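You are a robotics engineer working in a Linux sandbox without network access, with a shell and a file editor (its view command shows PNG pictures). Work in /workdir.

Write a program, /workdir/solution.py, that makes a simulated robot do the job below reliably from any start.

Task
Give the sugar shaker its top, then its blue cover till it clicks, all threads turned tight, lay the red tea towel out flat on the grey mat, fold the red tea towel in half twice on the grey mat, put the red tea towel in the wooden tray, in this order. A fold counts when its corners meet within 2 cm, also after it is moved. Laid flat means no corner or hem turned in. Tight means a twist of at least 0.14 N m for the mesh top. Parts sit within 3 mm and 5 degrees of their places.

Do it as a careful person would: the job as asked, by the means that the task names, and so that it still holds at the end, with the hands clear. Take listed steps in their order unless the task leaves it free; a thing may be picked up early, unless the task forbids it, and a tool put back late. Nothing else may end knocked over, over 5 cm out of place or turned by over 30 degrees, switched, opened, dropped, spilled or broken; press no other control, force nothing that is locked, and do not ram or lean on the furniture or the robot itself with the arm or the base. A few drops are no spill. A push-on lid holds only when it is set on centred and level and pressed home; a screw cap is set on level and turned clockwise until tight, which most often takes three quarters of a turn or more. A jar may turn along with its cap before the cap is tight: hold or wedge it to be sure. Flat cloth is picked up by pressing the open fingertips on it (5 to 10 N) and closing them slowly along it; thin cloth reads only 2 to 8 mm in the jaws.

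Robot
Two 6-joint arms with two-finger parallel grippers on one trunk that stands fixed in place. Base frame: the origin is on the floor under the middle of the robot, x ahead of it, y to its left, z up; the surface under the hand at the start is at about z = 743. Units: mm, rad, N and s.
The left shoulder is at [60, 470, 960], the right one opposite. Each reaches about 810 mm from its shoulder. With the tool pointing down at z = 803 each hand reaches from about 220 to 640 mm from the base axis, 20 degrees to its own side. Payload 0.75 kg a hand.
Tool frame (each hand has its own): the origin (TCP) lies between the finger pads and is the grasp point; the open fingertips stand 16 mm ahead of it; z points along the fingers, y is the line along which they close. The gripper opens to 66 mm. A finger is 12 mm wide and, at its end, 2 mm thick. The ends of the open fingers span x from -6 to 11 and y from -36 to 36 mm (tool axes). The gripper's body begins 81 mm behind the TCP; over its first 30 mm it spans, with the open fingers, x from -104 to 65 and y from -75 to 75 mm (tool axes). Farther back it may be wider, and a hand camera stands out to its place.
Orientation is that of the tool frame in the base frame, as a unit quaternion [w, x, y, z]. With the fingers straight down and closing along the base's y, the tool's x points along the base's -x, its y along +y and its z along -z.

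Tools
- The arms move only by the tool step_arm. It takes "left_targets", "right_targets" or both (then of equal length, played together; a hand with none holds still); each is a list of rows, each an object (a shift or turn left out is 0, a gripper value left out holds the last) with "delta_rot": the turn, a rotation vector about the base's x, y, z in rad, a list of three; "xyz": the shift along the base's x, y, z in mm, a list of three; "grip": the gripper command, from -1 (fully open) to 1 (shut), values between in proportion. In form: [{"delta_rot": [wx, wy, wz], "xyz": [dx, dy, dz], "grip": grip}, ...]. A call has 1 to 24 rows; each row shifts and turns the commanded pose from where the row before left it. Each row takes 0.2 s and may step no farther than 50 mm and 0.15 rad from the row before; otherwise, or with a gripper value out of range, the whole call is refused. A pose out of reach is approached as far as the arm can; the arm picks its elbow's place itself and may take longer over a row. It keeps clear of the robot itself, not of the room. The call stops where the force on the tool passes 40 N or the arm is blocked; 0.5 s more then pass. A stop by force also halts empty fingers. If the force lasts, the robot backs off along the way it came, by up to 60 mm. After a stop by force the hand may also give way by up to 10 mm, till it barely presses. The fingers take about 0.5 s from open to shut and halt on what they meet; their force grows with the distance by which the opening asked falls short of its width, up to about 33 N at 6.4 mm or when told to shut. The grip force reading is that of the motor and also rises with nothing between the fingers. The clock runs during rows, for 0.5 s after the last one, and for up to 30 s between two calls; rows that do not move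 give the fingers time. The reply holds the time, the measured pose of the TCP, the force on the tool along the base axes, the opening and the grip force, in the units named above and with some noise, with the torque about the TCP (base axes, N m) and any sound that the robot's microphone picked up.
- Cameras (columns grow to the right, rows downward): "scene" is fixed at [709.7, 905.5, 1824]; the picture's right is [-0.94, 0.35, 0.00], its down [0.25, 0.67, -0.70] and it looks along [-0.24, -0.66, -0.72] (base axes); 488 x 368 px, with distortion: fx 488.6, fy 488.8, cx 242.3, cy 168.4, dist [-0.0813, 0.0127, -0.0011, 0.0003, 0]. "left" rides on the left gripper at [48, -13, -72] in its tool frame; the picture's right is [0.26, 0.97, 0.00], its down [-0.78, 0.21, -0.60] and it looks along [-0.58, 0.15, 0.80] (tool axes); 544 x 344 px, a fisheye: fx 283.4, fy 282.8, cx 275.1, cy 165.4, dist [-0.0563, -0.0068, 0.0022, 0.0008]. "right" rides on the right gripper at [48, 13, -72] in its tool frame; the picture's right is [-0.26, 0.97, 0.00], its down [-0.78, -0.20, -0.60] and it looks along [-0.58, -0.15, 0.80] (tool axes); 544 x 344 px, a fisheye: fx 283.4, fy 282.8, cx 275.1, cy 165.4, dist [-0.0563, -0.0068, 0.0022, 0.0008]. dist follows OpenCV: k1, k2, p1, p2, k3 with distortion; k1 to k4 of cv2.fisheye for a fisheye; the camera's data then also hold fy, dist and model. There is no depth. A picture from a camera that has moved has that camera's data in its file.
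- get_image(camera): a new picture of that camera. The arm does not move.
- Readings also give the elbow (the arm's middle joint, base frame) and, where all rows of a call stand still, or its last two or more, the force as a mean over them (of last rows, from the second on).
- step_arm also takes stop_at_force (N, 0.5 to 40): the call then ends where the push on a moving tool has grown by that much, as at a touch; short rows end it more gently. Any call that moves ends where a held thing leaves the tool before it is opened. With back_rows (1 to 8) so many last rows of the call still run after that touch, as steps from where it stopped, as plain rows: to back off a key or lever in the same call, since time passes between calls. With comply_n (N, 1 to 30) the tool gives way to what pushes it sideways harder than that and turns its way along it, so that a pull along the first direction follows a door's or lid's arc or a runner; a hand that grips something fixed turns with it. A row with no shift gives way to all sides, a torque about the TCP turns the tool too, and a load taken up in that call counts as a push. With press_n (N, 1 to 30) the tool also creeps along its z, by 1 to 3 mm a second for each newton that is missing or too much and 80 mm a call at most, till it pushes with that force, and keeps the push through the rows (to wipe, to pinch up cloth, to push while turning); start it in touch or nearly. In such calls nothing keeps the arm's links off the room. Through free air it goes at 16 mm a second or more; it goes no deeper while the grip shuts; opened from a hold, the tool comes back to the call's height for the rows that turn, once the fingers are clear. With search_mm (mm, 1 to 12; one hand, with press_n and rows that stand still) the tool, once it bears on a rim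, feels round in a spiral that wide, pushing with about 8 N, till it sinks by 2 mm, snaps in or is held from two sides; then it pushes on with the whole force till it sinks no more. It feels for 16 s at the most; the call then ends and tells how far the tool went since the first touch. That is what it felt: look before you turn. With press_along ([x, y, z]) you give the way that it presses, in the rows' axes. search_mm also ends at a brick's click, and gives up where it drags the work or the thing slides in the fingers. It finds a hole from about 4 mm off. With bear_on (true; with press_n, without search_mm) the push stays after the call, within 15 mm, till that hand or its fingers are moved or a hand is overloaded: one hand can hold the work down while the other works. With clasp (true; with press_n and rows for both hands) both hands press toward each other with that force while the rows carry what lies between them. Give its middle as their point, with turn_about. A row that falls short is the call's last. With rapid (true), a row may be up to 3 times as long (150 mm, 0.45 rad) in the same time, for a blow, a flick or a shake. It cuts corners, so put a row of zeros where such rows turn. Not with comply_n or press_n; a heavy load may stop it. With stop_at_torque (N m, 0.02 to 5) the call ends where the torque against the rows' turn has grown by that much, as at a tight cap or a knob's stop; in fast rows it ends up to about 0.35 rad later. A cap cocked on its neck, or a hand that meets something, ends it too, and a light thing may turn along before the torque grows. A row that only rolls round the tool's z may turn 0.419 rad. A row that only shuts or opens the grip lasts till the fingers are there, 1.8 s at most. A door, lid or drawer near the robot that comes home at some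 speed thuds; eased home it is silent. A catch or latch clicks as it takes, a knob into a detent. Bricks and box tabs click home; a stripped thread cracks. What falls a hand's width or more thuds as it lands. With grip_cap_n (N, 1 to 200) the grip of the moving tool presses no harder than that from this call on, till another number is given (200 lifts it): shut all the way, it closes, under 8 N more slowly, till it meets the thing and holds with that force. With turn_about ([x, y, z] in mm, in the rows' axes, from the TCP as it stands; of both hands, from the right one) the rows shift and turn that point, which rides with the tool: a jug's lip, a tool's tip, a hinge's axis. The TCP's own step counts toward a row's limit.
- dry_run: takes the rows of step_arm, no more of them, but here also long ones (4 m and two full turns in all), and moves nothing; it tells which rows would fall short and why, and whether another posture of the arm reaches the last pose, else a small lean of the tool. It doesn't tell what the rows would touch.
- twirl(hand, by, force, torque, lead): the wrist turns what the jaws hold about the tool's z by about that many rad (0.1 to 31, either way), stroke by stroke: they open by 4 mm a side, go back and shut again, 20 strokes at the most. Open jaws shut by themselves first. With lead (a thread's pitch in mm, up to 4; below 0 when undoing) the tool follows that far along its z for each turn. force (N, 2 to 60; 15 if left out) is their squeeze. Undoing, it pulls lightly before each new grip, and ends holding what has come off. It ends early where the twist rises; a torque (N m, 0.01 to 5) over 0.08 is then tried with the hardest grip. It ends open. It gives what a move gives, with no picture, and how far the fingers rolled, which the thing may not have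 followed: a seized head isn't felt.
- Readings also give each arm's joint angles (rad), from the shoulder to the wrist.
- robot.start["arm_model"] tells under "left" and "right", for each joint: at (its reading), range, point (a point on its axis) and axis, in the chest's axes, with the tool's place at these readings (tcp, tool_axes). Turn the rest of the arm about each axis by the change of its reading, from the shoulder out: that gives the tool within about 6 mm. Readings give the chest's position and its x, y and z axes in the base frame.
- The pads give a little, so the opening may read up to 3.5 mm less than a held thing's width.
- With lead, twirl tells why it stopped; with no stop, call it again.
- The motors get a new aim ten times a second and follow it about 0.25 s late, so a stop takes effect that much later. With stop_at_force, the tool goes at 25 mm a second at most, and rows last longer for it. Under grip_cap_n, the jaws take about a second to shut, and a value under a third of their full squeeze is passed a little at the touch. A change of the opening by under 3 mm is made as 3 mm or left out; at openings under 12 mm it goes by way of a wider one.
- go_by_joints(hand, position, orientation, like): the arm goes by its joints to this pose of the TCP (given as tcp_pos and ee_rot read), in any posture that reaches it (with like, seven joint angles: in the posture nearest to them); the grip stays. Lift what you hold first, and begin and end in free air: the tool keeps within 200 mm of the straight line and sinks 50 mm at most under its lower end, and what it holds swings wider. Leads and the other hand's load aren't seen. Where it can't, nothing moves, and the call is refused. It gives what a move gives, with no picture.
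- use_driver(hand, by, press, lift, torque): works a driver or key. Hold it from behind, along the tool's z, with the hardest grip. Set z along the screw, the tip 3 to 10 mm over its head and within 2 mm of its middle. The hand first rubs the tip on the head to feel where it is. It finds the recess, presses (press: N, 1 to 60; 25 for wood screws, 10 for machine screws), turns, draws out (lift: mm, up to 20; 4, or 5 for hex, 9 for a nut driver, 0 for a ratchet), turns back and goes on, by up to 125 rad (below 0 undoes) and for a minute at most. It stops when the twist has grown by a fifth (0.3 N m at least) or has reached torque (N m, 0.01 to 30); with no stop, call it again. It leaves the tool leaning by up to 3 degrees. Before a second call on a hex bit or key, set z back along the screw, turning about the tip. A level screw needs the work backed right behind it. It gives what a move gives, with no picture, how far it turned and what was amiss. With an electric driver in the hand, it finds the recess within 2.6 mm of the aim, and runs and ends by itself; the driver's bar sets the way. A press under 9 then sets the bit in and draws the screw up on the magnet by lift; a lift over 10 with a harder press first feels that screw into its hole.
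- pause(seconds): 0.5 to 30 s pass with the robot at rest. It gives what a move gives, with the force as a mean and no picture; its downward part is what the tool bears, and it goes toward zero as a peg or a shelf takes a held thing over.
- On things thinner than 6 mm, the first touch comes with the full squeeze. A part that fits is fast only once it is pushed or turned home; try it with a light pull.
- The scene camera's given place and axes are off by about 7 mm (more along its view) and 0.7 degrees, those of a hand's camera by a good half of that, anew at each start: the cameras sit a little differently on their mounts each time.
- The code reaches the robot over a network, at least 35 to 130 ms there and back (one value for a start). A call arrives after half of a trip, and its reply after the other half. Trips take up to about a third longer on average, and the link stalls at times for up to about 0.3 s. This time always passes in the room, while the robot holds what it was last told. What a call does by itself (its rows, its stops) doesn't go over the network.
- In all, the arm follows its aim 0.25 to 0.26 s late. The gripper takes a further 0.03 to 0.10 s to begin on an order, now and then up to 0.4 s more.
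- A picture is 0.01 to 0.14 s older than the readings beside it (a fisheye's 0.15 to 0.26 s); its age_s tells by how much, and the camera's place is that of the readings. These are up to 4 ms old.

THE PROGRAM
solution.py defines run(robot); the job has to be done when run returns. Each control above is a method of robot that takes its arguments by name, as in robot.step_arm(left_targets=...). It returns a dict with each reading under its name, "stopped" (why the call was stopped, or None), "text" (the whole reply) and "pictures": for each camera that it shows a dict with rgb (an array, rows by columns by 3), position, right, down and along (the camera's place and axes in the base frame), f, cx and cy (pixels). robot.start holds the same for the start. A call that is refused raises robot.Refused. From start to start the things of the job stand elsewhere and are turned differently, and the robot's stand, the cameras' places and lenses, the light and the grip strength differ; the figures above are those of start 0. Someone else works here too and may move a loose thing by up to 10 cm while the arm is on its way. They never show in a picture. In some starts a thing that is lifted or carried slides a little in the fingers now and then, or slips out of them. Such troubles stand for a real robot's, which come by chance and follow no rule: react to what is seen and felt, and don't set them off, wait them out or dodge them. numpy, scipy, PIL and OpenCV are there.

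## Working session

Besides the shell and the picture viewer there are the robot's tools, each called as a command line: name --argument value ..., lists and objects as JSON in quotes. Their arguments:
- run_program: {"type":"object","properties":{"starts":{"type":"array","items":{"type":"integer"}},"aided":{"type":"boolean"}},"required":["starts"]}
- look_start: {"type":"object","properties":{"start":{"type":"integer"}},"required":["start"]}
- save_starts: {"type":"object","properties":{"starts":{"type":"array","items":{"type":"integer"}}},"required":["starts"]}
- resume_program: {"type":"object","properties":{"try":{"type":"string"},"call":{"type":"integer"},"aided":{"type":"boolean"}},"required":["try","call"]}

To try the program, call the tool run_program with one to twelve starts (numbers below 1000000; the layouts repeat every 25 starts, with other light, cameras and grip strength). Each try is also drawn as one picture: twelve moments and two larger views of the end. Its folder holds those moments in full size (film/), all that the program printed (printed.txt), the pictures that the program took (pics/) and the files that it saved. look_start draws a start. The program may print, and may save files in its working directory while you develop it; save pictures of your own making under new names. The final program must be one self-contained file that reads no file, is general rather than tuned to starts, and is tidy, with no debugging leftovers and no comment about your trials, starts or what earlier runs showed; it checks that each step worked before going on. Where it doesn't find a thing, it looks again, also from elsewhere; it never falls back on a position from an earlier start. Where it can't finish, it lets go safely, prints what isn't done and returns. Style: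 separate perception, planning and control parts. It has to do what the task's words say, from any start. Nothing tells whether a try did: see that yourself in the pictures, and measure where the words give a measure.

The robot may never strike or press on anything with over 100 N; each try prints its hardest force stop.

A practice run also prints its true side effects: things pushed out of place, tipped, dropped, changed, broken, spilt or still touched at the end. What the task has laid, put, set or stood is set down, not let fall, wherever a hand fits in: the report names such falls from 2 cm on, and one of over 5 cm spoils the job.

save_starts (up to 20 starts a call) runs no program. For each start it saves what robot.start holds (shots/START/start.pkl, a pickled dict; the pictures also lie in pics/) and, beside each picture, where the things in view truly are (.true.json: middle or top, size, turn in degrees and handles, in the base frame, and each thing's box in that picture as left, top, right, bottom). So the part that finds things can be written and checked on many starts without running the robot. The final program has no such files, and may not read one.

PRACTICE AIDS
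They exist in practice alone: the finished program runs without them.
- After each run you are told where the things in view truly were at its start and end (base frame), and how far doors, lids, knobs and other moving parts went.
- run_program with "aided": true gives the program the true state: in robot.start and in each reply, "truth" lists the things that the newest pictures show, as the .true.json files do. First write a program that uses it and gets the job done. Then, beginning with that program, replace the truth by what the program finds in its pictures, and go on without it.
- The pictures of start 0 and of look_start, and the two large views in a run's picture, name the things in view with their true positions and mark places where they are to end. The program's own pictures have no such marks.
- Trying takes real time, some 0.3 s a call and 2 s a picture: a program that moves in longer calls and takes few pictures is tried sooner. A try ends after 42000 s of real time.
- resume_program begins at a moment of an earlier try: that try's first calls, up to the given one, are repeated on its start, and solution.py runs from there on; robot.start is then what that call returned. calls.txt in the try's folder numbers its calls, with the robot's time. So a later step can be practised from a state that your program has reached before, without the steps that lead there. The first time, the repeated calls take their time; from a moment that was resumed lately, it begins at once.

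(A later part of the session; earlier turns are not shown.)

```bash
cd /workdir && ls && wc -l src/*.py dev/*.py dev/*.sh && cat src/00_head.py src/68_cloth.py
```

```text
dev
pics
runs
shots
solution.py
src
start0
view
   159 src/00_head.py
   298 src/10_camera.py
   169 src/20_cloth_vision.py
   135 src/30_part_vision.py
   235 src/50_control.py
   103 src/60_setup.py
   386 src/65_shaker.py
    75 src/68_cloth.py
   315 src/70_spread.py
   136 src/74_fold.py
    15 dev/a1.py
    24 dev/a2.py
    35 dev/a3.py
    20 dev/a4.py
    20 dev/a5.py
    23 dev/a6.py
    17 dev/a7.py
    18 dev/a8.py
    73 dev/base.py
    22 dev/c1.py
    18 dev/c2.py
    71 dev/cam.py
    99 dev/clothx.py
    12 dev/cz.py
    27 dev/e1.py
    42 dev/e2.py
    17 dev/f1.py
    25 dev/f2.py
    19 dev/f3.py
    28 dev/f4.py
    21 dev/f5.py
    11 dev/fm.py
    25 dev/g1.py
    33 dev/g2.py
    18 dev/g3.py
    20 dev/g4.py
    35 dev/g5.py
    18 dev/g6.py
    89 dev/harness.py
    43 dev/hooks.py
    17 dev/k1.py
    24 dev/k10.py
    29 dev/k11.py
    33 dev/k12.py
    12 dev/k2.py
    11 dev/k3.py
    31 dev/k4.py
    10 dev/k5.py
     7 dev/k6.py
    13 dev/k7.py
    22 dev/k8.py
    34 dev/k9.py
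    13 dev/kin.py
    14 dev/layouts.py
    18 dev/lib.py
    25 dev/m1.py
    17 dev/m2.py
    13 dev/mont.py
     8 dev/names.py
    38 dev/ov.py
    22 dev/p1.py
    13 dev/p2.py
    18 dev/p3.py
    10 dev/p4.py
    19 dev/p5.py
    15 dev/p6.py
    19 dev/p7.py
    21 dev/pv.py
    18 dev/pv2.py
    51 dev/s1.py
     7 dev/s2.py
    17 dev/s3.py
    16 dev/s4.py
     3 dev/s5.py
    15 dev/sh.py
    16 dev/sh2.py
    11 dev/show.py
    34 dev/t1.py
    18 dev/t2.py
    20 dev/t3.py
    14 dev/t4.py
    29 dev/tops.py
    34 dev/x1.py
    53 dev/x2.py
    48 dev/x3.py
     4 dev/x4.py
    18 dev/x5.py
    25 dev/x6.py
    28 dev/x7.py
    40 dev/x8.py
    12 dev/z.py
     4 dev/b.sh
     4 dev/build.sh
     3 dev/g.sh
     3 dev/last.sh
     2 dev/sg.sh
  4022 total
"""Assemble the sugar shaker, then spread, fold and put away the red tea towel."""
import collections
import copy
import itertools

import cv2
import numpy as np
from scipy.optimize import least_squares
from scipy.spatial.transform import Rotation

HANDS = ("left", "right")
SIDE = {"left": 1.0, "right": -1.0}
AHEAD, LEFT, UP = np.eye(3)

# Sizes of the things and heights of the surfaces, in mm.
TABLE_Z = 740.0
MAT_Z = 743.0
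MAT_SIZE = np.array([350.0, 480.0])
TABLE_AREA = (220.0, 860.0, -720.0, 700.0)
TOWEL_SIZE = np.array([280.0, 410.0])
TRAY_SIZE = np.array([280.0, 220.0])
TRAY_FLOOR_Z = 745.0
TRAY_RIM_Z = 765.0

# The hand, in the tool's frame: the point between the fingertips, one finger from its inner face outward,
# and balls (centre and radius) that enclose the whole.
TIP = np.array([3.0, 0.0, 15.0])
FINGER_HULL = np.array([[-3, -1, 15], [10, -1, 15], [10, 3, 15], [-3, 3, 15], [-10, -1, -60], [22, -1, -55],
                        [24, 14, -25], [28, 26, -45], [30, 29, -70], [-10, -1, -80]], float)
HAND_BALLS = np.array([[0, 25, -5, 28], [0, -25, -5, 28], [0, 35, -45, 38], [0, -35, -45, 38], [0, 45, -95, 48],
                       [0, -45, -95, 48], [-75, 0, -105, 52], [50, 0, -85, 42], [0, 0, -150, 60]], float)


class Failure(Exception):
    """A step could not be finished."""


# ======================================================================================
# Geometry
# ======================================================================================

def turn(vector):
    return cv2.Rodrigues(np.asarray(vector, float))[0]


def turn_vector(matrix):
    return Rotation.from_matrix(matrix).as_rotvec()


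def unit(vector):
    vector = np.asarray(vector, float)
    return vector / np.maximum(np.linalg.norm(vector, axis=-1, keepdims=True), 1e-9)


def length(vector):
    return np.linalg.norm(vector, axis=-1)


def heading(vector):
    return float(np.arctan2(vector[1], vector[0]))


def level_direction(angle):
    return np.array([np.cos(angle), np.sin(angle), 0.0])


def wrap(angle):
    return (angle + np.pi) % (2 * np.pi) - np.pi


def at_height(point, z):
    return np.array([point[0], point[1], z], float)


def frame(position, axes=np.eye(3)):
    pose = np.eye(4)
    pose[:3, :3] = axes
    pose[:3, 3] = position
    return pose


def inverse(pose):
    return frame(-pose[:3, :3].T @ pose[:3, 3], pose[:3, :3].T)


def carry(pose, points):
    return np.asarray(points, float) @ pose[:3, :3].T + pose[:3, 3]


def shifted(pose, shift):
    return frame(pose[:3, 3] + shift, pose[:3, :3])


def blend(start, end, share):
    axes = turn(share * turn_vector(end[:3, :3] @ start[:3, :3].T)) @ start[:3, :3]
    return frame(start[:3, 3] + share * (end[:3, 3] - start[:3, 3]), axes)


def pose_gap(start, end):
    """Distance and angle between two poses."""
    return length(end[:3, 3] - start[:3, 3]), length(turn_vector(end[:3, :3] @ start[:3, :3].T))


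def tool_pose(position, azimuth, lean=0.0, roll=0.0):
    """The fingers point down, lean toward the azimuth and close across it."""
    axes = turn(azimuth * UP) @ turn([0, -lean, 0]) @ np.diag([-1.0, 1.0, -1.0]) @ turn(roll * UP)
    return frame(position, axes)


def tip_pose(tip, axes):
    """The pose with these axes that puts the fingertips at a point."""
    return frame(np.asarray(tip, float) - axes[:3, :3] @ TIP, axes[:3, :3])


def other(hand):
    return HANDS[1 - HANDS.index(hand)]


class Chain:
    """Kinematics of one arm."""

    JOINTS = [0, 1, 3, 4, 5, 6]
    STRAIGHTEST_ELBOW = 0.45

    def __init__(self, model, chest):
        self.home = np.array(model["at"])[self.JOINTS]
        self.points = np.array(model["point"])[self.JOINTS] + chest
        self.axes = unit(np.array(model["axis"])[self.JOINTS])
        self.limits = np.array(model["range"])[self.JOINTS].T
        self.limits[0, 2] = self.STRAIGHTEST_ELBOW
        tool_axes = Rotation.from_matrix(np.array(model["tool_axes"]).T).as_matrix()
        self.tool = frame(np.array(model["tcp"]) + chest, tool_axes)
        self.shoulder = self.points[1]

    def links(self, joints):
        """The tool's pose and, for each joint, its axis and a point on it."""
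        pose, axes, points = np.eye(4), [], []
        for axis, point, angle in zip(self.axes, self.points, joints - self.home):
            axes.append(pose[:3, :3] @ axis)
            points.append(carry(pose, point))
            rotation = turn(axis * angle)
            pose = pose @ frame(point - rotation @ point, rotation)
        return pose @ self.tool, np.array(axes), np.array(points)

    def pose(self, joints):
        return self.links(joints)[0]

    def solve(self, goal, joints):
        """Joint angles near the given ones that reach the goal, and the miss in mm."""
        for _ in range(40):
            pose, axes, points = self.links(joints)
            error = np.r_[goal[:3, 3] - pose[:3, 3], 200 * turn_vector(goal[:3, :3] @ pose[:3, :3].T)]
            if length(error) < 0.05:
                break
            jacobian = np.hstack([np.cross(axes, pose[:3, 3] - points), 200 * axes])
            step = np.linalg.solve(jacobian @ jacobian.T + 25 * np.eye(6), jacobian @ error)
            joints = np.clip(joints + step * min(1.0, 0.4 / np.abs(step).max()), *self.limits)
        return joints, length(error)


# ======================================================================================
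# Planning: handling cloth
# ======================================================================================

PINCH_FORCE = 7.0
THINNEST_GRIP = 0.8
DOWN = [0.0, 0.0, -1.0]


def holds_cloth(arm):
    return THINNEST_GRIP < arm.opening < 25.0


def through(*stations):
    return {hand: [station[hand] for station in stations] for hand in stations[0]}


def pinch_pose(arm, point, closing):
    """Both fingertips on the table round a point, closing along a heading; None if out of reach."""
    azimuth = min(closing + np.pi / 2, closing - np.pi / 2, key=lambda angle: abs(wrap(angle - arm.bearing(point))))
    for lean in np.arange(0.0, 0.85, 0.05):
        pose = tip_pose(at_height(point, MAT_Z + 2), tool_pose(np.zeros(3), azimuth, lean))
        if arm.reaches(pose) and arm.reaches(shifted(pose, 50 * UP)):
            return pose
    return None


def pinch_inside(cloth, arm, opening):
    """The pinch nearest to the middle of the towel that has both fingertips well on the cloth."""
    closing = arm.bearing(cloth.centre) + np.pi / 2
    offsets = np.mgrid[-90:91:3.0, -90:91:3.0].reshape(2, -1).T
    pads = np.array(list(itertools.product((-opening / 2, 0, opening / 2), (-4, 4))))
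    depth = cloth.depth(cloth.centre + offsets[:, None] + pads @ turn(closing * UP)[:2, :2].T).min(1)
    return pinch_pose(arm, cloth.centre + offsets[np.argmin(length(offsets) + 5 * np.clip(12 - depth, 0, None))], closing)


def slide_fingers(rig, shifts, start, end, force, count=10):
    """Changes the opening slowly while the fingertips press down and each hand makes its shift."""
    openings = np.linspace(start, end, count + 1)[1:]
    rig.send({hand: [{"xyz": (shift / count + 0.001 * UP).tolist(), "grip": grip_for(opening)} for opening in openings]
              + [{"xyz": [0.0, 0.0, 0.0]}] * 2 for hand, shift in shifts.items()}, press_n=force, press_along=DOWN)


def pinch(rig, poses, opening, force=PINCH_FORCE, shifts=None):
    """Presses the open fingertips on the cloth and closes them slowly along it."""
    hands = list(poses)
    if any(pose is None for pose in poses.values()):
        raise Failure("the towel lies out of reach")
    rig.move({hand: shifted(pose, 50 * UP) for hand, pose in poses.items()}, grip=grip_for(opening))
    rig.settle({hand: shifted(pose, 15 * UP) for hand, pose in poses.items()}, tolerance=2.5, speed=120.0)
    rig.move(poses, speed=60.0)
    rig.hold_still(hands, [None] * 3, press_n=force, press_along=DOWN)
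    slide_fingers(rig, shifts or dict.fromkeys(hands, np.zeros(3)), opening, 0.0, force)
    rig.hold_still(hands, [grip_for(max(rig.arms[hand].opening for hand in hands) + 4), SHUT, None])
    if not all(holds_cloth(rig.arms[hand]) for hand in hands):
        raise Failure("the fingers closed without the towel")


def carry_cloth(rig, goals, holding, speed=170.0, **options):
    """A move that fails if one of the holding hands loses the towel."""
    reply = rig.move(goals, speed=speed, **options)
    if not all(holds_cloth(rig.arms[hand]) for hand in holding):
        raise Failure("the towel slipped out of the fingers")
    if reply["stopped"]:
        rig.move({hand: goal[-1] if isinstance(goal, list) else goal for hand, goal in goals.items()}, speed=speed)


def lifted(rig, hands, height):
    return {hand: rig.arms[hand].leaned(rig.arms[hand].tip + height * UP, rig.arms[hand].pose) for hand in hands}


def let_go(rig, hands, opening):
    rig.hold_still(hands, [grip_for(opening)])
    rig.move(lifted(rig, hands, 80.0), speed=120.0)
```

```bash
cd /workdir && cat src/70_spread.py
```

```text
# ======================================================================================
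# Planning: spreading the towel
# ======================================================================================

HANG_POINT = np.array([390.0, 0.0, 1310.0])
CATCH_Z = 860.0
FIRST_DROP = 330.0
LONGEST_DROP = 475.0
CATCH_INSET = 20.0
CORNER_OPENING = 44.0
BEFORE_TABLE = -205.0
MAT_MARGIN = 12.0

# A hold on a corner: the angle from the tool's azimuth to the corner's bisector, how far inside the long and the short
# hem it is, and whether the cloth is pinched up into a ridge.
Hold = collections.namedtuple("Hold", "angle inset ridged")
CAUGHT = Hold(0.0, np.array([13.0, 20.0]), False)


def side_by_side(x, y, z, span, lean):
    return {hand: facing(hand, [x, y + SIDE[hand] * span / 2, z], lean) for hand in HANDS}


def hanging(hand, inward, roll, place=HANG_POINT, lean=1.4):
    """A hand that holds the towel up, rolled so that a corner caught from below hangs out of it unbent."""
    return tip_pose(place, tool_pose(np.zeros(3), -SIDE[hand] * inward, lean, -SIDE[hand] * roll))


def half_hanging(arm, roll, goal):
    """The pose half way between holding the towel from above and hanging it up, half way to the goal."""
    return hanging(arm.hand, 0.8, roll / 2, (arm.tip + goal) / 2, 0.9)


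def catch_lowest_corner(rig, holder, roll, drop):
    """Takes the hanging towel's lowest corner edge-on with the free hand; gives its distance from the grip."""
    catcher, grip = other(holder), HANG_POINT.copy()

    def turns(share):
        return np.radians(10 + 85 * share), np.radians(80 + 40 * share)

    def towel_frame(share):
        return frame(grip, turn(-SIDE[holder] * turns(share)[0] * UP))

    def holder_pose(share):
        return hanging(holder, turns(share)[0], roll * (2 + share) / 3, grip)

    def catching(share, tip, setback):
        pose = facing(catcher, carry(towel_frame(share), tip) + CATCH_INSET * UP, 1.3, turns(share)[1])
        return shifted(pose, -setback * unit(at_height(pose[:3, 2], 0)))

    def watching(share, tip, swing, distance):
        pose = facing(catcher, np.zeros(3), 0.95, turns(share)[1] + swing)
        eye = carry(towel_frame(share), tip) + 50 * UP - distance * unit(at_height(pose[:3, 2], 0))
        return shifted(pose, eye - carry(pose, rig.calibration.seats[catcher][:3, 3]))

    def sightings(tip, stations, distance):
        """Looks from stations (share of the turn, swing round the tip); gives the tip and the sheet's heading."""
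        eyes, guesses, widths = [], [], []
        for share, swing in stations:
            for further in (0.0, 50.0):
                aim = at_height(np.clip(tip, -70, 70), np.clip(tip[2] - further, -LONGEST_DROP - 15, -200))
                carry_cloth(rig, {holder: holder_pose(share), catcher: watching(share, aim, swing, distance + further)},
                            [holder], rest=6)
                camera, to_towel = rig.look(catcher, hide_arms=False), inverse(towel_frame(share))
                found = lowest_tip(camera, at_height(carry(towel_frame(share), aim), grip[2]))
                if found is not None:
                    eyes.append(carry(to_towel, camera.position))
                    guesses.append(carry(to_towel, found[0]))
                    widths.append(found[1] / length(found[0] - camera.position))
                    tip = meeting_point(eyes, guesses)
                    break
        if len(eyes) < 2 or length(tip[:2]) > 200 or not 150 < -tip[2] < LONGEST_DROP + 50:
            raise Failure("the hanging towel's lowest corner was not seen")
        return tip, sheet_heading([heading(tip - eye) for eye in eyes], np.array(widths) * length(tip - np.array(eyes)))

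    rig.hold_still([catcher], [OPEN])
    tip, sheet = sightings(-drop * UP, [(share, 0.0) for share in (0.9, 0.5, 0.1)], 270.0)
    share = min(np.linspace(0, 1, 21), key=lambda share: abs(np.sin(SIDE[holder] * sum(turns(share)) - sheet)))
    grip[2] = np.clip(CATCH_Z - tip[2], grip[2] - 100, grip[2])
    while share > 0.5 and not rig.arms[catcher].reaches(watching(share, tip, 0.0, 230.0)):
        share -= 0.05
    swing = 0.38 if share < 0.42 and rig.arms[catcher].reaches(watching(share, tip, 0.38, 250.0)) else -0.38
    for _ in range(3):
        carry_cloth(rig, {holder: holder_pose(share), catcher: watching(share, tip, swing, 250.0)}, [holder], rest=4)
        tip = sightings(tip, [(share, swing), (share, 0.0)], 230.0)[0]
        rig.move({catcher: catching(share, tip, 110.0)})
        rig.settle({catcher: [catching(share, tip, 70.0), catching(share, tip, -18.0)]}, tolerance=4.0, speed=120.0)
        rig.hold_still([catcher], [SHUT])
        if holds_cloth(rig.arms[catcher]):
            rig.arms[catcher].hold = CAUGHT
            return length(tip)
        rig.hold_still([catcher], [OPEN])
        rig.move({catcher: catching(share, tip, 110.0)})
    raise Failure("the hanging towel's lowest corner was missed")


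def bring_level(rig, holder, roll, span):
    """Brings both hands, each with its corner, to the same height."""
    catcher, level = other(holder), side_by_side(HANG_POINT[0], 0.0, 1100.0, 0.75 * span, 0.3)
    carry_cloth(rig, through({holder: half_hanging(rig.arms[holder], roll, level[holder][:3, 3]),
                              catcher: blend(rig.arms[catcher].pose, level[catcher], 0.5)}, level), HANDS)


def hand_over(rig, holder, roll):
    """Leaves the towel to the other hand, which hangs it up."""
    taker, aside = other(holder), facing(holder, [HANG_POINT[0], SIDE[holder] * 300, 1080], 0.6)
    rig.hold_still([holder], [OPEN])
    carry_cloth(rig, {holder: aside}, [taker])
    carry_cloth(rig, {taker: [half_hanging(rig.arms[taker], roll, HANG_POINT), hanging(taker, 1.5, roll)]}, [taker])


def holding_corner(arm, tip, inward):
    """The pose in which a held corner points along a level direction into the towel."""
    return arm.leaned(tip, tool_pose(np.zeros(3), heading(inward) - arm.hold.angle))


def pinch_corners(rig, end, corners):
    """Pinches corners of the far (end 1) or near (-1) long hem along that hem, while the inner fingers stay put."""
    poses, shifts = {}, {}
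    for hand, corner in corners.items():
        hem, side = (level_direction(heading(corner.inward) + sign * end * SIDE[hand] * np.pi / 4) for sign in (1, -1))
        poses[hand] = pinch_pose(rig.arms[hand], corner.tip + (9 * side + (5 + CORNER_OPENING / 2) * hem)[:2], heading(hem))
        shifts[hand] = CORNER_OPENING / 2 * hem
    pinch(rig, poses, CORNER_OPENING, shifts=shifts)
    for hand, corner in corners.items():
        azimuth = heading(poses[hand][:3, 1]) - np.pi / 2
        rig.arms[hand].hold = Hold(heading(corner.inward) - azimuth, np.array([11.0, CORNER_OPENING + 5]), True)


def take_corner(rig, hand, corner):
    """Pinches a corner of the far hem after a close look at it."""
    for tries_left in (2, 1, 0):
        corner = ClothMap(look_down(rig, {hand: corner.tip + 30 * corner.inward}, 200.0)).corner(corner.tip, corner.inward)
        try:
            return pinch_corners(rig, 1, {hand: corner})
        except Failure:
            if not tries_left:
                raise
            let_go(rig, [hand], CORNER_OPENING)


def lift_heap(rig, place):
    """Picks the towel up by its middle and hangs it from one hand; gives that hand."""
    hand = nearest_hand(rig, place)
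    arm = rig.arms[hand]
    retire(rig, [other(hand)])
    heap = ClothMap([look_down(rig, {hand: place}, 320.0, swing, ahead)[0] for swing, ahead in ((-0.4, 0.1), (0.4, 0.4))],
                    MAT_Z + 10)
    if heap.area < 5000:
        raise Failure("the towel is not where it was seen")
    pinch(rig, {hand: pinch_inside(heap, arm, 44.0)}, 44.0)
    carry_cloth(rig, {hand: [lifted(rig, [hand], 130.0)[hand],
                             facing(hand, at_height((arm.tip + HANG_POINT) / 2, 1150.0), 1.0, 1.2),
                             hanging(hand, 1.5, 0.0)]}, [hand])
    return hand


def lay_diagonal(rig, span):
    """Draws the towel by its taut diagonal onto the mat, so that both free corners show; the hands keep hold."""
    x, y = rig.calibration.mat[0] - MAT_SIZE[0] / 2 + MAT_MARGIN, max(rig.calibration.mat[1], 0.0)

    def station(x, height):
        return {hand: holding_corner(arm, [x, y + SIDE[hand] * (span - 4) / 2, MAT_Z + height], [0, -SIDE[hand]])
                for hand, arm in rig.arms.items()}

    carry_cloth(rig, through(station(450.0, 320.0), station(600.0, 275.0)), HANDS, rest=2)
    carry_cloth(rig, through(station(570.0, 235.0), station(x + 60, 40.0), station(x, 14.0)), HANDS, speed=140.0, rest=2)


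def flaps(camera, grips):
    """Of a towel doubled between two grips: the free end of each hand's long hem, and how surely its flap is on top."""
    long, short = TOWEL_SIZE[::-1] ** 2 / length(TOWEL_SIZE)
    ends, scores = {}, dict.fromkeys(HANDS, 0.0)
    for hand in HANDS:
        along = unit(grips[other(hand)] - grips[hand])
        across = SIDE[hand] * np.array([-along[1], along[0]])
        held = grips[hand] - CATCH_INSET * along
        try:
            ends[hand] = ClothMap([camera]).corner(held + long * along + 0.92 * np.sqrt(long * short) * across,
                                                   -across - 0.2 * along, 90.0)
        except Failure:
            continue
        hem = ends[hand].tip - held
        scores[hand] = stripes_along(camera, held + 0.28 * hem, held + 0.68 * hem, -SIDE[hand] * unit([-hem[1], hem[0]]))
    return ends, scores


def take_upper_flap(rig, favoured):
    """Moves one hand from the laid diagonal to the free corner on top; gives the other hand and whether it worked."""
    grips = {hand: arm.tip[:2] for hand, arm in rig.arms.items()}
    scores = flaps(rig.look("scene"), grips)[1]
    keeper = max(HANDS, key=lambda hand: scores[hand] + 0.1 * (hand == favoured))
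    free = other(keeper)
    let_go(rig, [free], 44.0)
    ends, scores = flaps(look_down(rig, {free: (grips[free] + grips[keeper]) / 2 + [110.0, 0.0]}, 300.0)[0], grips)
    if keeper not in ends or scores[keeper] < scores[free]:
        return keeper, False
    take_corner(rig, free, ends[keeper])
    return keeper, True


def take_long_hem(rig, holder):
    """Changes hands at the hanging towel's lowest corner till a diagonal is held, and from it gets a long hem."""
    roll, drop, favoured = 0.0, FIRST_DROP, None
    for count in range(6):
        span = catch_lowest_corner(rig, holder, roll, drop)
        bring_level(rig, holder, roll, span)
        holder = other(holder)
        if count and span > TOWEL_SIZE[1] + 30:
            lay_diagonal(rig, min(span, LONGEST_DROP) - CATCH_INSET)
            holder, taken = take_upper_flap(rig, favoured)
            if taken:
                return
            favoured = other(holder)
            carry_cloth(rig, lifted(rig, [holder], 200.0), [holder])
        roll, drop = 3.0, LONGEST_DROP
        hand_over(rig, other(holder), roll)
    raise Failure("no long hem of the towel was caught")


def towel_place(rig):
    """The frame of the spread towel's middle: on the mat, as near to the robot's middle as its margin lets it."""
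    slack, mat = (MAT_SIZE - TOWEL_SIZE) / 2 - MAT_MARGIN, mat_frame(rig.calibration.mat)
    return mat @ frame([-slack[0], np.clip(-mat[1, 3], -slack[1], slack[1]), 0.0])


def lay_by_hem(rig, end):
    """Hangs the towel up by the held hem and draws it out flat: by the far hem over the table's edge, or by the near one."""
    place, finish = towel_place(rig), end * TOWEL_SIZE[0] / 2

    def station(x, height):
        return {hand: holding_corner(arm, carry(place, [x - end * arm.hold.inset[0],
                                                        SIDE[hand] * (TOWEL_SIZE[1] / 2 - arm.hold.inset[1]), height]),
                                     [-end, -SIDE[hand]])
                for hand, arm in rig.arms.items()}

    carry_cloth(rig, through(lifted(rig, HANDS, 70.0), station(-20.0, 230.0), station(-20.0, 310.0)), HANDS)
    if end > 0:
        route = [(BEFORE_TABLE + 12, 300.0), (BEFORE_TABLE + 12, 70.0), (BEFORE_TABLE + 120, 50.0)]
    else:
        route = [(140.0, 290.0), (120.0, 255.0)]
    carry_cloth(rig, through(*[station(*point) for point in route + [(finish - 30 * end, 35.0), (finish, 12.0)]]), HANDS,
                speed=140.0)
    rig.settle(station(finish, 4.0), tolerance=3.0, speed=60.0)
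    slide_fingers(rig, {hand: arm.hold.ridged * SIDE[hand] * CORNER_OPENING / 2 * place[:3, 1] for hand, arm in rig.arms.items()},
                  4.0, CORNER_OPENING + 4, 2.0, 8)
    rig.move(lifted(rig, HANDS, 80.0), speed=120.0)


def find_towel(rig):
    """Where the towel lies, roughly: by the scene camera, or else by the hands' cameras."""
    retire(rig, HANDS)
    for y in (None, 420.0, 200.0):
        cameras = ([rig.look("scene")] if y is None else
                   look_down(rig, {hand: np.array([470.0, SIDE[hand] * y]) for hand in HANDS}, 380.0))
        try:
            cloth = ClothMap(cameras, MAT_Z + 15)
        except Failure:
            continue
        if cloth.area > 8000:
            return cloth.centre
    raise Failure("the red towel was not found")


def survey(rig, place, *stations):
    """Maps the towel from above; each station gives a point of the place's frame for each hand that looks."""
    rise(rig, list(stations[0]), 860.0)
    return ClothMap([camera for station in stations for camera in
                     look_down(rig, {hand: carry(place, [*point, 0.0]) for hand, point in station.items()}, 230.0)])


def lies_flat(rig, cloth, corners):
    """Whether the towel fills its whole rectangle, and that on the mat."""
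    place, misses = fit_rectangle(corners, TOWEL_SIZE)
    tips = carry(inverse(mat_frame(rig.calibration.mat)), [at_height(corner.tip, MAT_Z) for corner in corners.values()])
    return max(misses.values()) < 8.5 and cloth.dent(place, TOWEL_SIZE) < 11.5 and np.all(np.abs(tips[:, :2]) < MAT_SIZE / 2 + 5)


def hem_flaws(corners):
    """For both long hems: how much is missing of their length and of their corners."""
    return {end: abs(size - TOWEL_SIZE[1]) + max(corners[end, hand].bluntness for hand in HANDS)
            for end, size in zip((1, -1), side_lengths(corners)[1])}


def spread_towel(rig):
    """Lays the towel out on the mat, again and again by its better hem, till it is flat; gives its corners."""
    take_long_hem(rig, lift_heap(rig, find_towel(rig)))
    end = 1
    for tries_left in range(6, -1, -1):
        lay_by_hem(rig, end)
        cloth = survey(rig, towel_place(rig), *({hand: (x, SIDE[hand] * y) for hand in HANDS} for x, y in ((115, 185), (-125, 165))))
        corners = cloth.corners()
        if lies_flat(rig, cloth, corners):
            return corners
        flaws = hem_flaws(corners)
        end = end if flaws[end] + 8 < flaws[-end] else -end
        if not tries_left or flaws[end] > 45:
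            raise Failure("the towel did not come to lie flat")
        pinch_corners(rig, end, {hand: corners[end, hand] for hand in HANDS})


def put_towel_down(rig):
    """Lays the towel on the mat if a hand holds it up, lets go and takes the hands away."""
    idle, arm = sorted(rig.arms.values(), key=lambda arm: (holds_cloth(arm), arm.tip[2]))
    hand, place = arm.hand, towel_place(rig)
    rig.hold_still([idle.hand], [OPEN])
    retire(rig, [idle.hand])
    if holds_cloth(arm) and arm.tip[2] > MAT_Z + 30:
        rise(rig, [hand], 1100.0)
        rig.roll(hand, -arm.joints[5])
        route = [at_height(place[:3, 3] * [0.9, 0, 0], 1100.0), carry(place, [0.0, SIDE[hand] * 160, 15.0])]
        rig.move({hand: [arm.leaned(point, upright(arm, point)) for point in route]}, speed=170.0)
    rig.hold_still([hand], [OPEN])
    retire(rig, HANDS)
```

```bash
cd /workdir && cat src/74_fold.py && cat dev/x8.py dev/hooks.py dev/harness.py
```

```text
# ======================================================================================
# Planning: folding the towel and putting it away
# ======================================================================================

STRIP_WIDTH = 136.0
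PACKET_LENGTH = 203.0
TWO_LAYERS = 3.2
CREASE_OPENING = 50.0


def crosswise(arm, place, point, tilt=0.0, least_lean=0.0):
    """The pose at a point of a place that closes along its x; the far finger is the lower one if the tilt is above 0."""
    for lean in np.arange(least_lean, 1.2, 0.05):
        pose = place @ tip_pose(point, frame(np.zeros(3), turn(tilt * LEFT)) @ facing(arm.hand, np.zeros(3), lean))
        if arm.reaches(pose) and arm.reaches(shifted(pose, 50 * UP)):
            return pose
    raise Failure("the towel lies out of reach")


def fold_lengthwise(rig, corners):
    """Lifts the flat towel by the middles of its short hems and lays it down doubled; gives the strip's corners."""
    place, poses = towel_place(rig), {}
    for hand, arm in rig.arms.items():
        far, near = corners[1, hand].tip, corners[-1, hand].tip
        along = heading(far - near)
        poses[hand] = pinch_pose(arm, (far + near) / 2 + 13 * level_direction(along - SIDE[hand] * np.pi / 2)[:2], along)
    pinch(rig, poses, 46.0)
    span = length(rig.arms["left"].tip - rig.arms["right"].tip)

    def station(x, height, tilt=0.0):
        return {hand: crosswise(arm, place, [x, SIDE[hand] * span / 2, height], -tilt) for hand, arm in rig.arms.items()}

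    carry_cloth(rig, through(lifted(rig, HANDS, 58.0), station(25.0, 160.0), station(65.0, 160.0)), HANDS, speed=120.0, rest=3)
    carry_cloth(rig, through(station(80.0, 120.0), station(20.0, 90.0), station(-30.0, 50.0, 0.2), station(-80.0, 18.0, 0.4)),
                HANDS, speed=100.0)
    rig.settle(station(-100.0, 8.0, 0.4), speed=80.0, tolerance=3.0)
    rig.hold_still(HANDS, [grip_for(14.0)])
    rig.move({hand: shifted(arm.pose, 70 * UP - 25 * AHEAD) for hand, arm in rig.arms.items()}, speed=80.0)
    corners = survey(rig, place, {hand: (-40, SIDE[hand] * 185) for hand in HANDS}).corners()
    short, long = side_lengths(corners)
    if np.any(np.abs(short - STRIP_WIDTH) > 22) or abs(long[0] - TOWEL_SIZE[1]) > 15 or long[1] < TOWEL_SIZE[1] - 45:
        raise Failure("the first fold did not come out square")
    return corners


def take_strip_middle(rig, arm, corners):
    """Raises a ridge of both layers beside the strip's fold, then takes that ridge by its middle."""
    hand, left, right = arm.hand, corners[1, "left"].tip, corners[1, "right"].tip
    along = heading(left - right)
    across = level_direction(along - np.pi / 2)[:2]
    middle = (left + right) / 2 - STRIP_WIDTH / 2 * across
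    pinch(rig, {hand: pinch_pose(arm, middle - (STRIP_WIDTH / 2 - 26) * across, along)}, 62.0, 8.0)
    axes, floor = arm.pose, arm.tip[2]
    rig.move(lifted(rig, [hand], 18.0), speed=60.0, rest=2)
    for height in (RIDGE_HEIGHT(), 6.0, 4.0):
        rig.hold_still([hand], [grip_for(46.0)])
        rig.settle({hand: arm.leaned(at_height(middle, floor + 20), axes)}, tolerance=3.0, speed=60.0)
        rig.move({hand: arm.leaned(at_height(middle, floor + height), axes)}, speed=40.0, rest=2)
        rig.hold_still([hand], [SHUT, None])
        if arm.opening > TWO_LAYERS:
            return
    raise Failure("the fingers did not get both layers of the folded towel")


def packet_place(rig):
    return mat_frame(rig.calibration.mat) @ frame([(TOWEL_SIZE[0] - MAT_SIZE[0]) / 2 + MAT_MARGIN, -150.0, 0.0])


def lay_packet(rig, arm, place, finish, least_lean=0.0):
    """Draws the hanging packet over the table's edge till the grip is at the finish, and lets go."""

    def station(x, height, tilt=0.0):
        return {arm.hand: crosswise(arm, place, [x, 0.0, height], tilt, least_lean)}

    carry_cloth(rig, through(station(BEFORE_TABLE, 218.0), station(BEFORE_TABLE, 105.0), station(-70.0, 68.0, 0.2),
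                             station(finish - 40, 45.0, 0.3), station(finish - 8, 22.0, 0.3)), [arm.hand], speed=130.0)
    rig.settle(station(finish, 10.0, 0.3), tolerance=4.0, speed=60.0)
    rig.move(station(finish + 12, 12.0, 0.3), grip=grip_for(34.0), speed=30.0, rest=2)
    rig.move(station(finish + 20, 70.0, 0.1), speed=80.0)


def fold_across(rig, corners):
    """Lifts the strip by its middle and lays it on the mat doubled; gives the packet's corners."""
    arm, place = rig.arms["right"], packet_place(rig)
    retire(rig, ["left"])
    take_strip_middle(rig, arm, corners)
    carry_cloth(rig, lifted(rig, [arm.hand], 212.0), [arm.hand], speed=120.0, rest=2)
    lay_packet(rig, arm, place, 62.0)
    return packet_corners(rig, place @ frame([-25.0, 0.0, 0.0]))


def packet_corners(rig, place):
    """The corners of the twice folded towel, which has to lie square."""
    corners = survey(rig, place, {"right": (60, 0)}, {"right": (-70, 0)}).corners()
    long, short = side_lengths(corners)
    if np.any(np.abs(short - STRIP_WIDTH) > 25) or np.any(np.abs(long - PACKET_LENGTH) > 25):
        raise Failure("the folded towel does not lie square")
    return corners


def find_tray(rig):
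    """The tray's frame, from close by."""
    hand = "right"
    tray = spot_tray([rig.look("scene")], 5.0)
    targets = [] if tray is None else [tray[:3, 3]]
    for target in targets + [np.array([x, -450.0, TABLE_Z]) for x in (420.0, 600.0)]:
        for _ in range(3):
            tray = spot_tray([look_down(rig, {hand: target}, 330.0, swing, ahead)[0]
                              for swing, ahead in ((-0.4, 0.1), (0.4, 0.4))], 3.0)
            if tray is None:
                break
            if length((tray[:3, 3] - target)[:2]) < 45:
                return tray
            target = tray[:3, 3]
    raise Failure("the wooden tray was not found")


def take_crease(rig, arm, corners):
    """Pins the packet beside its last fold with one finger and pushes that fold up against it with the other."""
    left, right = corners[1, "left"].tip, corners[1, "right"].tip
    outward = level_direction(heading(left - right) - np.pi / 2)
    crease = frame(at_height((left + right) / 2, MAT_Z), turn(heading(outward) * UP))
    pose = crosswise(arm, crease, [9 - CREASE_OPENING / 2, 0.0, 4.0], CREASE_TILT())
    pinch(rig, {arm.hand: pose}, CREASE_OPENING, shifts={arm.hand: -CREASE_OPENING / 2 * outward})


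def put_in_tray(rig, corners):
    """Takes the packet by its last fold and draws it over the tray's near rim."""
    arm, tray = rig.arms["right"], find_tray(rig)
    take_crease(rig, arm, corners)
    carry_cloth(rig, {arm.hand: [arm.leaned(arm.tip + shift, arm.pose) for shift in (50 * UP - 10 * AHEAD, 215 * UP - 120 * AHEAD)]},
                [arm.hand], speed=120.0)
    lay_packet(rig, arm, tray, PACKET_LENGTH / 2 - CREASE_OPENING + 15, 0.3)
    return packet_corners(rig, tray)
def RIDGE_HEIGHT(): return (8.0, 12.0)[variant() % 2]
def CREASE_TILT(): return (0.0, 0.15)[variant() // 2 % 2]
CREASE_OPENING = (52.0, 40.0)[variant() // 4 % 2]
def ctext(c): return [(k.tip.round().astype(int).tolist(), round(float(k.bluntness))) for k in c.values()]
def truth_line():
    t = thing('red tea towel'); return f"TRUE {cs()} {sides()} top {t['top_z']} open {t['lies_open']} spread {spread4()}"
_corners = ClothMap.corners
def _logged_corners(self):
    try: c = _corners(self)
    except Failure: note('>> SURVEY failed', truth_line()); raise
    place, misses = fit_rectangle(c, TOWEL_SIZE)
    extra = f"miss {max(misses.values()):.0f} dent {self.dent(place, TOWEL_SIZE):.0f}" if self.area > 80000 else ''
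    note('>> SURVEY', extra, [round(float(k.bluntness)) for k in c.values()], [x.round().tolist() for x in side_lengths(c)], truth_line()); return c
ClothMap.corners = _logged_corners
hook('flaps', lambda r, cam, *a: f"{ {h: round(float(v), 2) for h, v in r[1].items()} }")
hook('lay_diagonal', lambda r, rig, *a: (snap(rig, 'diagonal', 'left', 'right'), '')[1])
hook('take_strip_middle', lambda r, rig, *a: (snap(rig, 'ridge', 'right'), grips(rig, False) + truth_line())[1])
hook('take_crease', lambda r, rig, *a: (snap(rig, 'crease', 'right'), grips(rig, False) + truth_line())[1])
hook('put_towel_down')
_carry = carry_cloth
def carry_cloth(rig, goals, holding, **k):
    who = sys._getframe(1).f_code.co_name
    _carry(rig, goals, holding, **k)
    if who in ('fold_across', 'put_in_tray', 'lay_packet'):
        snap(rig, 'hang', 'scene'); note('>>   carried', grips(rig, False), truth_line())
_note = Rig.note
def _limited(self, reply):
    if STATE['t'] > LIMIT: raise KeyboardInterrupt('time')
    return _note(self, reply)
Rig.note = _limited
LIMIT = 480
def towel(rig):
    c = spread_towel(rig); note('>> FLAT')
    c = fold_lengthwise(rig, c); note('>> STRIP')
    c = fold_across(rig, c); note('>> PACKET')
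    for k in range(3):
        c = put_in_tray(rig, c); note('>> TRAY')
def experiment(robot):
    rig = Rig(robot); calibrate(rig); save_cal(rig)
    persist(rig, lambda count: towel(rig), 5, put_towel_down)
def corners():
    return to_cal(np.array(thing('red tea towel')['own_corners'], float))
def cs(): return corners().astype(int).tolist()
def hook(name, after=None):
    f = globals()[name]
    def g(*a, **k):
        try:
            r = f(*a, **k)
        except Failure as e:
            note('>> <', name, 'FAILED', e); raise
        note('>> <', name, after(r, *a) if after else '')
        return r
    globals()[name] = g
def grips(rig, look=True):
    if look and STATE['truth']: snap(rig, 'truth', 'scene')
    out = []
    for h, a in rig.arms.items():
        if a.opening < 30:
            d = length(corners() - a.tip) if STATE['truth'] else np.zeros(1)
            out.append(f"{h[0]}:w{a.opening} tip{a.tip.astype(int)} c{d.argmin()}@{d.min():.0f}")
    return ' '.join(out)
def run_number():
    import re
    return int(re.search(r'/(\d+)_[^/]*$', os.getcwd()).group(1))
def tell(rig, tag, *cams):
    snap(rig, tag, *(cams or ('scene',)))
    t = thing('red tea towel')
    note('>>', tag, cs(), 'top', t['top_z'], 'open', t['lies_open'], grips(rig, False))
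def named_corners():
    c = corners(); m = c.mean(0)
    return {(f, h): int(np.argmax((c - m)[:, 0] * (1 if f == 'far' else -1) + (c - m)[:, 1] * SIDE[h])) for f in ('far', 'near') for h in HANDS}
V = open('/workdir/dev/variant').read().split()
def spread4():
    c = corners(); return max(length(a - b) for a in c for b in c).round(1)
def pairs():
    c = corners(); return (c[0] - c[1]).round().tolist(), (c[3] - c[2]).round().tolist()
def sides():
    c = corners(); return length(c - np.roll(c, -1, 0)).round().astype(int).tolist()
def finger_pose(point, axes, opening):
    s = -np.sign(axes[2, 1]) or 1.0
    return frame(np.asarray(point, float) - axes[:3, :3] @ (TIP + [0, s * opening / 2, 0]), axes[:3, :3])
hook('pinch', lambda r, rig, poses, *a: f"aim {[carry(p, TIP).astype(int) for p in poses.values()]} lean {[round(float(np.arccos(-p[2,2])),2) for p in poses.values()]} {grips(rig)}")
hook('catch_lowest_corner', lambda r, rig, *a: f"span {r:.0f} {grips(rig)}")

# ---------------------------------------------------------------- development harness
import pickle, time, traceback, os, sys
np.set_printoptions(precision=1, suppress=True, linewidth=200)
LOOKS = []
LOGF = open('log.txt', 'w')
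STATE = {'truth': None, 'calls': 0, 't': 0.0}
def print(*a): note('>> PRINT', *a)
def note(*a):
    LOGF.write(' '.join(map(str, (f"[{STATE['calls']} {STATE['t']:.0f}s]", *a))) + '\n'); LOGF.flush()
def thing(name):
    return [t for t in STATE['truth'] if t['name'] == name][0]
def brief():
    out = []
    for t in STATE['truth'] or []:
        if t['name'] == 'red tea towel':
            out.append(f"towel own {np.array(t['own_corners']).astype(int).tolist()} top {t['top_z']} open {t['lies_open']}")
        elif t['name'] in ('shaker can', 'mesh top', 'blue cover'):
            out.append(f"{t['name'].split()[1]} {np.array(t['centre']).astype(int).tolist()} y{t['yaw']:.0f} t{t['tilt']}")
    return ' | '.join(out)
class Spy:
    def __init__(self, robot):
        self._r = robot; self.start = robot.start; self.Refused = robot.Refused
        STATE['truth'] = robot.start.get('truth')
    def __getattr__(self, name):
        f = getattr(self._r, name)
        def call(**kw):
            t0 = time.time()
            r = f(**kw)
            STATE['calls'] += 1; STATE['t'] = r.get('time_s', STATE['t'])
            if r.get('truth'):
                old = {t['name']: t for t in STATE['truth'] or []}; old.update({t['name']: t for t in r['truth']}); STATE['truth'] = list(old.values())
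            if name != 'get_image':
                extra = [l for l in r['text'].split('\n') if not l.startswith(('time_s', 'left_', 'right_', 'chest', 'left joints', 'right joints'))]
                opts = {k: v for k, v in kw.items() if not k.endswith('targets')}
                hands = [h for h in HANDS if h + '_targets' in kw or kw.get('hand') == h or name == 'pause']
                note('   .', name, opts or '', [len(kw[k]) for k in kw if k.endswith('targets')], f'{time.time()-t0:.1f}s', *[f"{h[0]} p{r[h+'_tcp_pos']} F{r[h+'_wrist_force']} M{r[h+'_moment']} w{r[h+'_grip_width']} g{r[h+'_grasp_force']}" for h in hands if h+'_tcp_pos' in r], *extra, r['stopped'] and 'STOP:' + r['stopped'] or '')
            return r
        return call
def caller():
    f = sys._getframe(2)
    while f.f_code.co_name.startswith('<') or f.f_code.co_name in ('look_down', 'g'): f = f.f_back
    return f.f_code.co_name
_look = Rig.look
def _logged_look(self, name, **kw):
    c = _look(self, name, **kw)
    d = copy.copy(c).__dict__.copy(); d['rgb'] = c.rgb.astype(np.uint8); d['clear'] = c.clear > 0.5
    LOOKS.append(dict(name=name, cam=d, truth=STATE['truth'], call=STATE['calls'], tag=STATE.get('tag') or caller(), mat=self.calibration.mat.copy(),
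                      poses={h: a.pose for h, a in self.arms.items()}, opening={h: a.opening for h, a in self.arms.items()}))
    note('look', len(LOOKS) - 1, name, LOOKS[-1]['tag'], brief())
    return c
Rig.look = _logged_look
def snap(rig, tag, *names):
    STATE['tag'] = tag
    out = [rig.look(n) for n in names]
    STATE['tag'] = ''
    return out
def save_cal(rig):
    c = rig.calibration
    pickle.dump(dict(start={k: v for k, v in rig.robot.start.items() if k != 'pictures'} | {'pictures': {k: dict(v) for k, v in rig.robot.start['pictures'].items()}},
                     offsets=c.offsets, mounts=c.mounts, mat=c.mat), open('cal.pkl', 'wb'))
    note('cal', c.mat, c.offsets['left'] * 1000, c.offsets['right'] * 1000, c.mounts['left'][:3], c.mounts['right'][:3])
def resumed(robot, folder):
    d = pickle.load(open(f'/workdir/runs/{folder}/cal.pkl', 'rb'))
    robot.start = d['start']; rig = Rig(robot); c = rig.calibration
    c.offsets, c.mounts, c.mat = d['offsets'], d['mounts'], d['mat']
    rig.pause()
    for a in rig.arms.values():
        _, axes, points = a.chain.links(a.joints)
        a.lead = np.clip(-np.array([0.008, 0.0125, 0.009, 0, 0.02, 0]) * np.r_[np.cross(axes[:3], points[4] - points[:3]) @ a.force / 1000, axes[3:] @ a.moment], -0.025, 0.025)
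    save_cal(rig)
    return rig
def run(robot):
    try:
        experiment(Spy(robot))
    except BaseException as e:
        note(traceback.format_exc()); sys.stdout.write('EXC ' + repr(e)[:200] + '\n')
    finally:
        pickle.dump(LOOKS, open('looks.pkl', 'wb'))
def variant():
    import re
    return int(re.search(r'start(\d+)', os.getcwd()).group(1))
RIG = []
def to_cal(points):
    m = thing('grey mat'); true = frame(m['top'], turn(np.radians(m['yaw'] + 90) * UP))
    return carry(mat_frame(RIG[-1].calibration.mat) @ inverse(true), points)
_init = Rig.__init__
def _kept(self, robot): _init(self, robot); RIG.append(self)
Rig.__init__ = _kept
```

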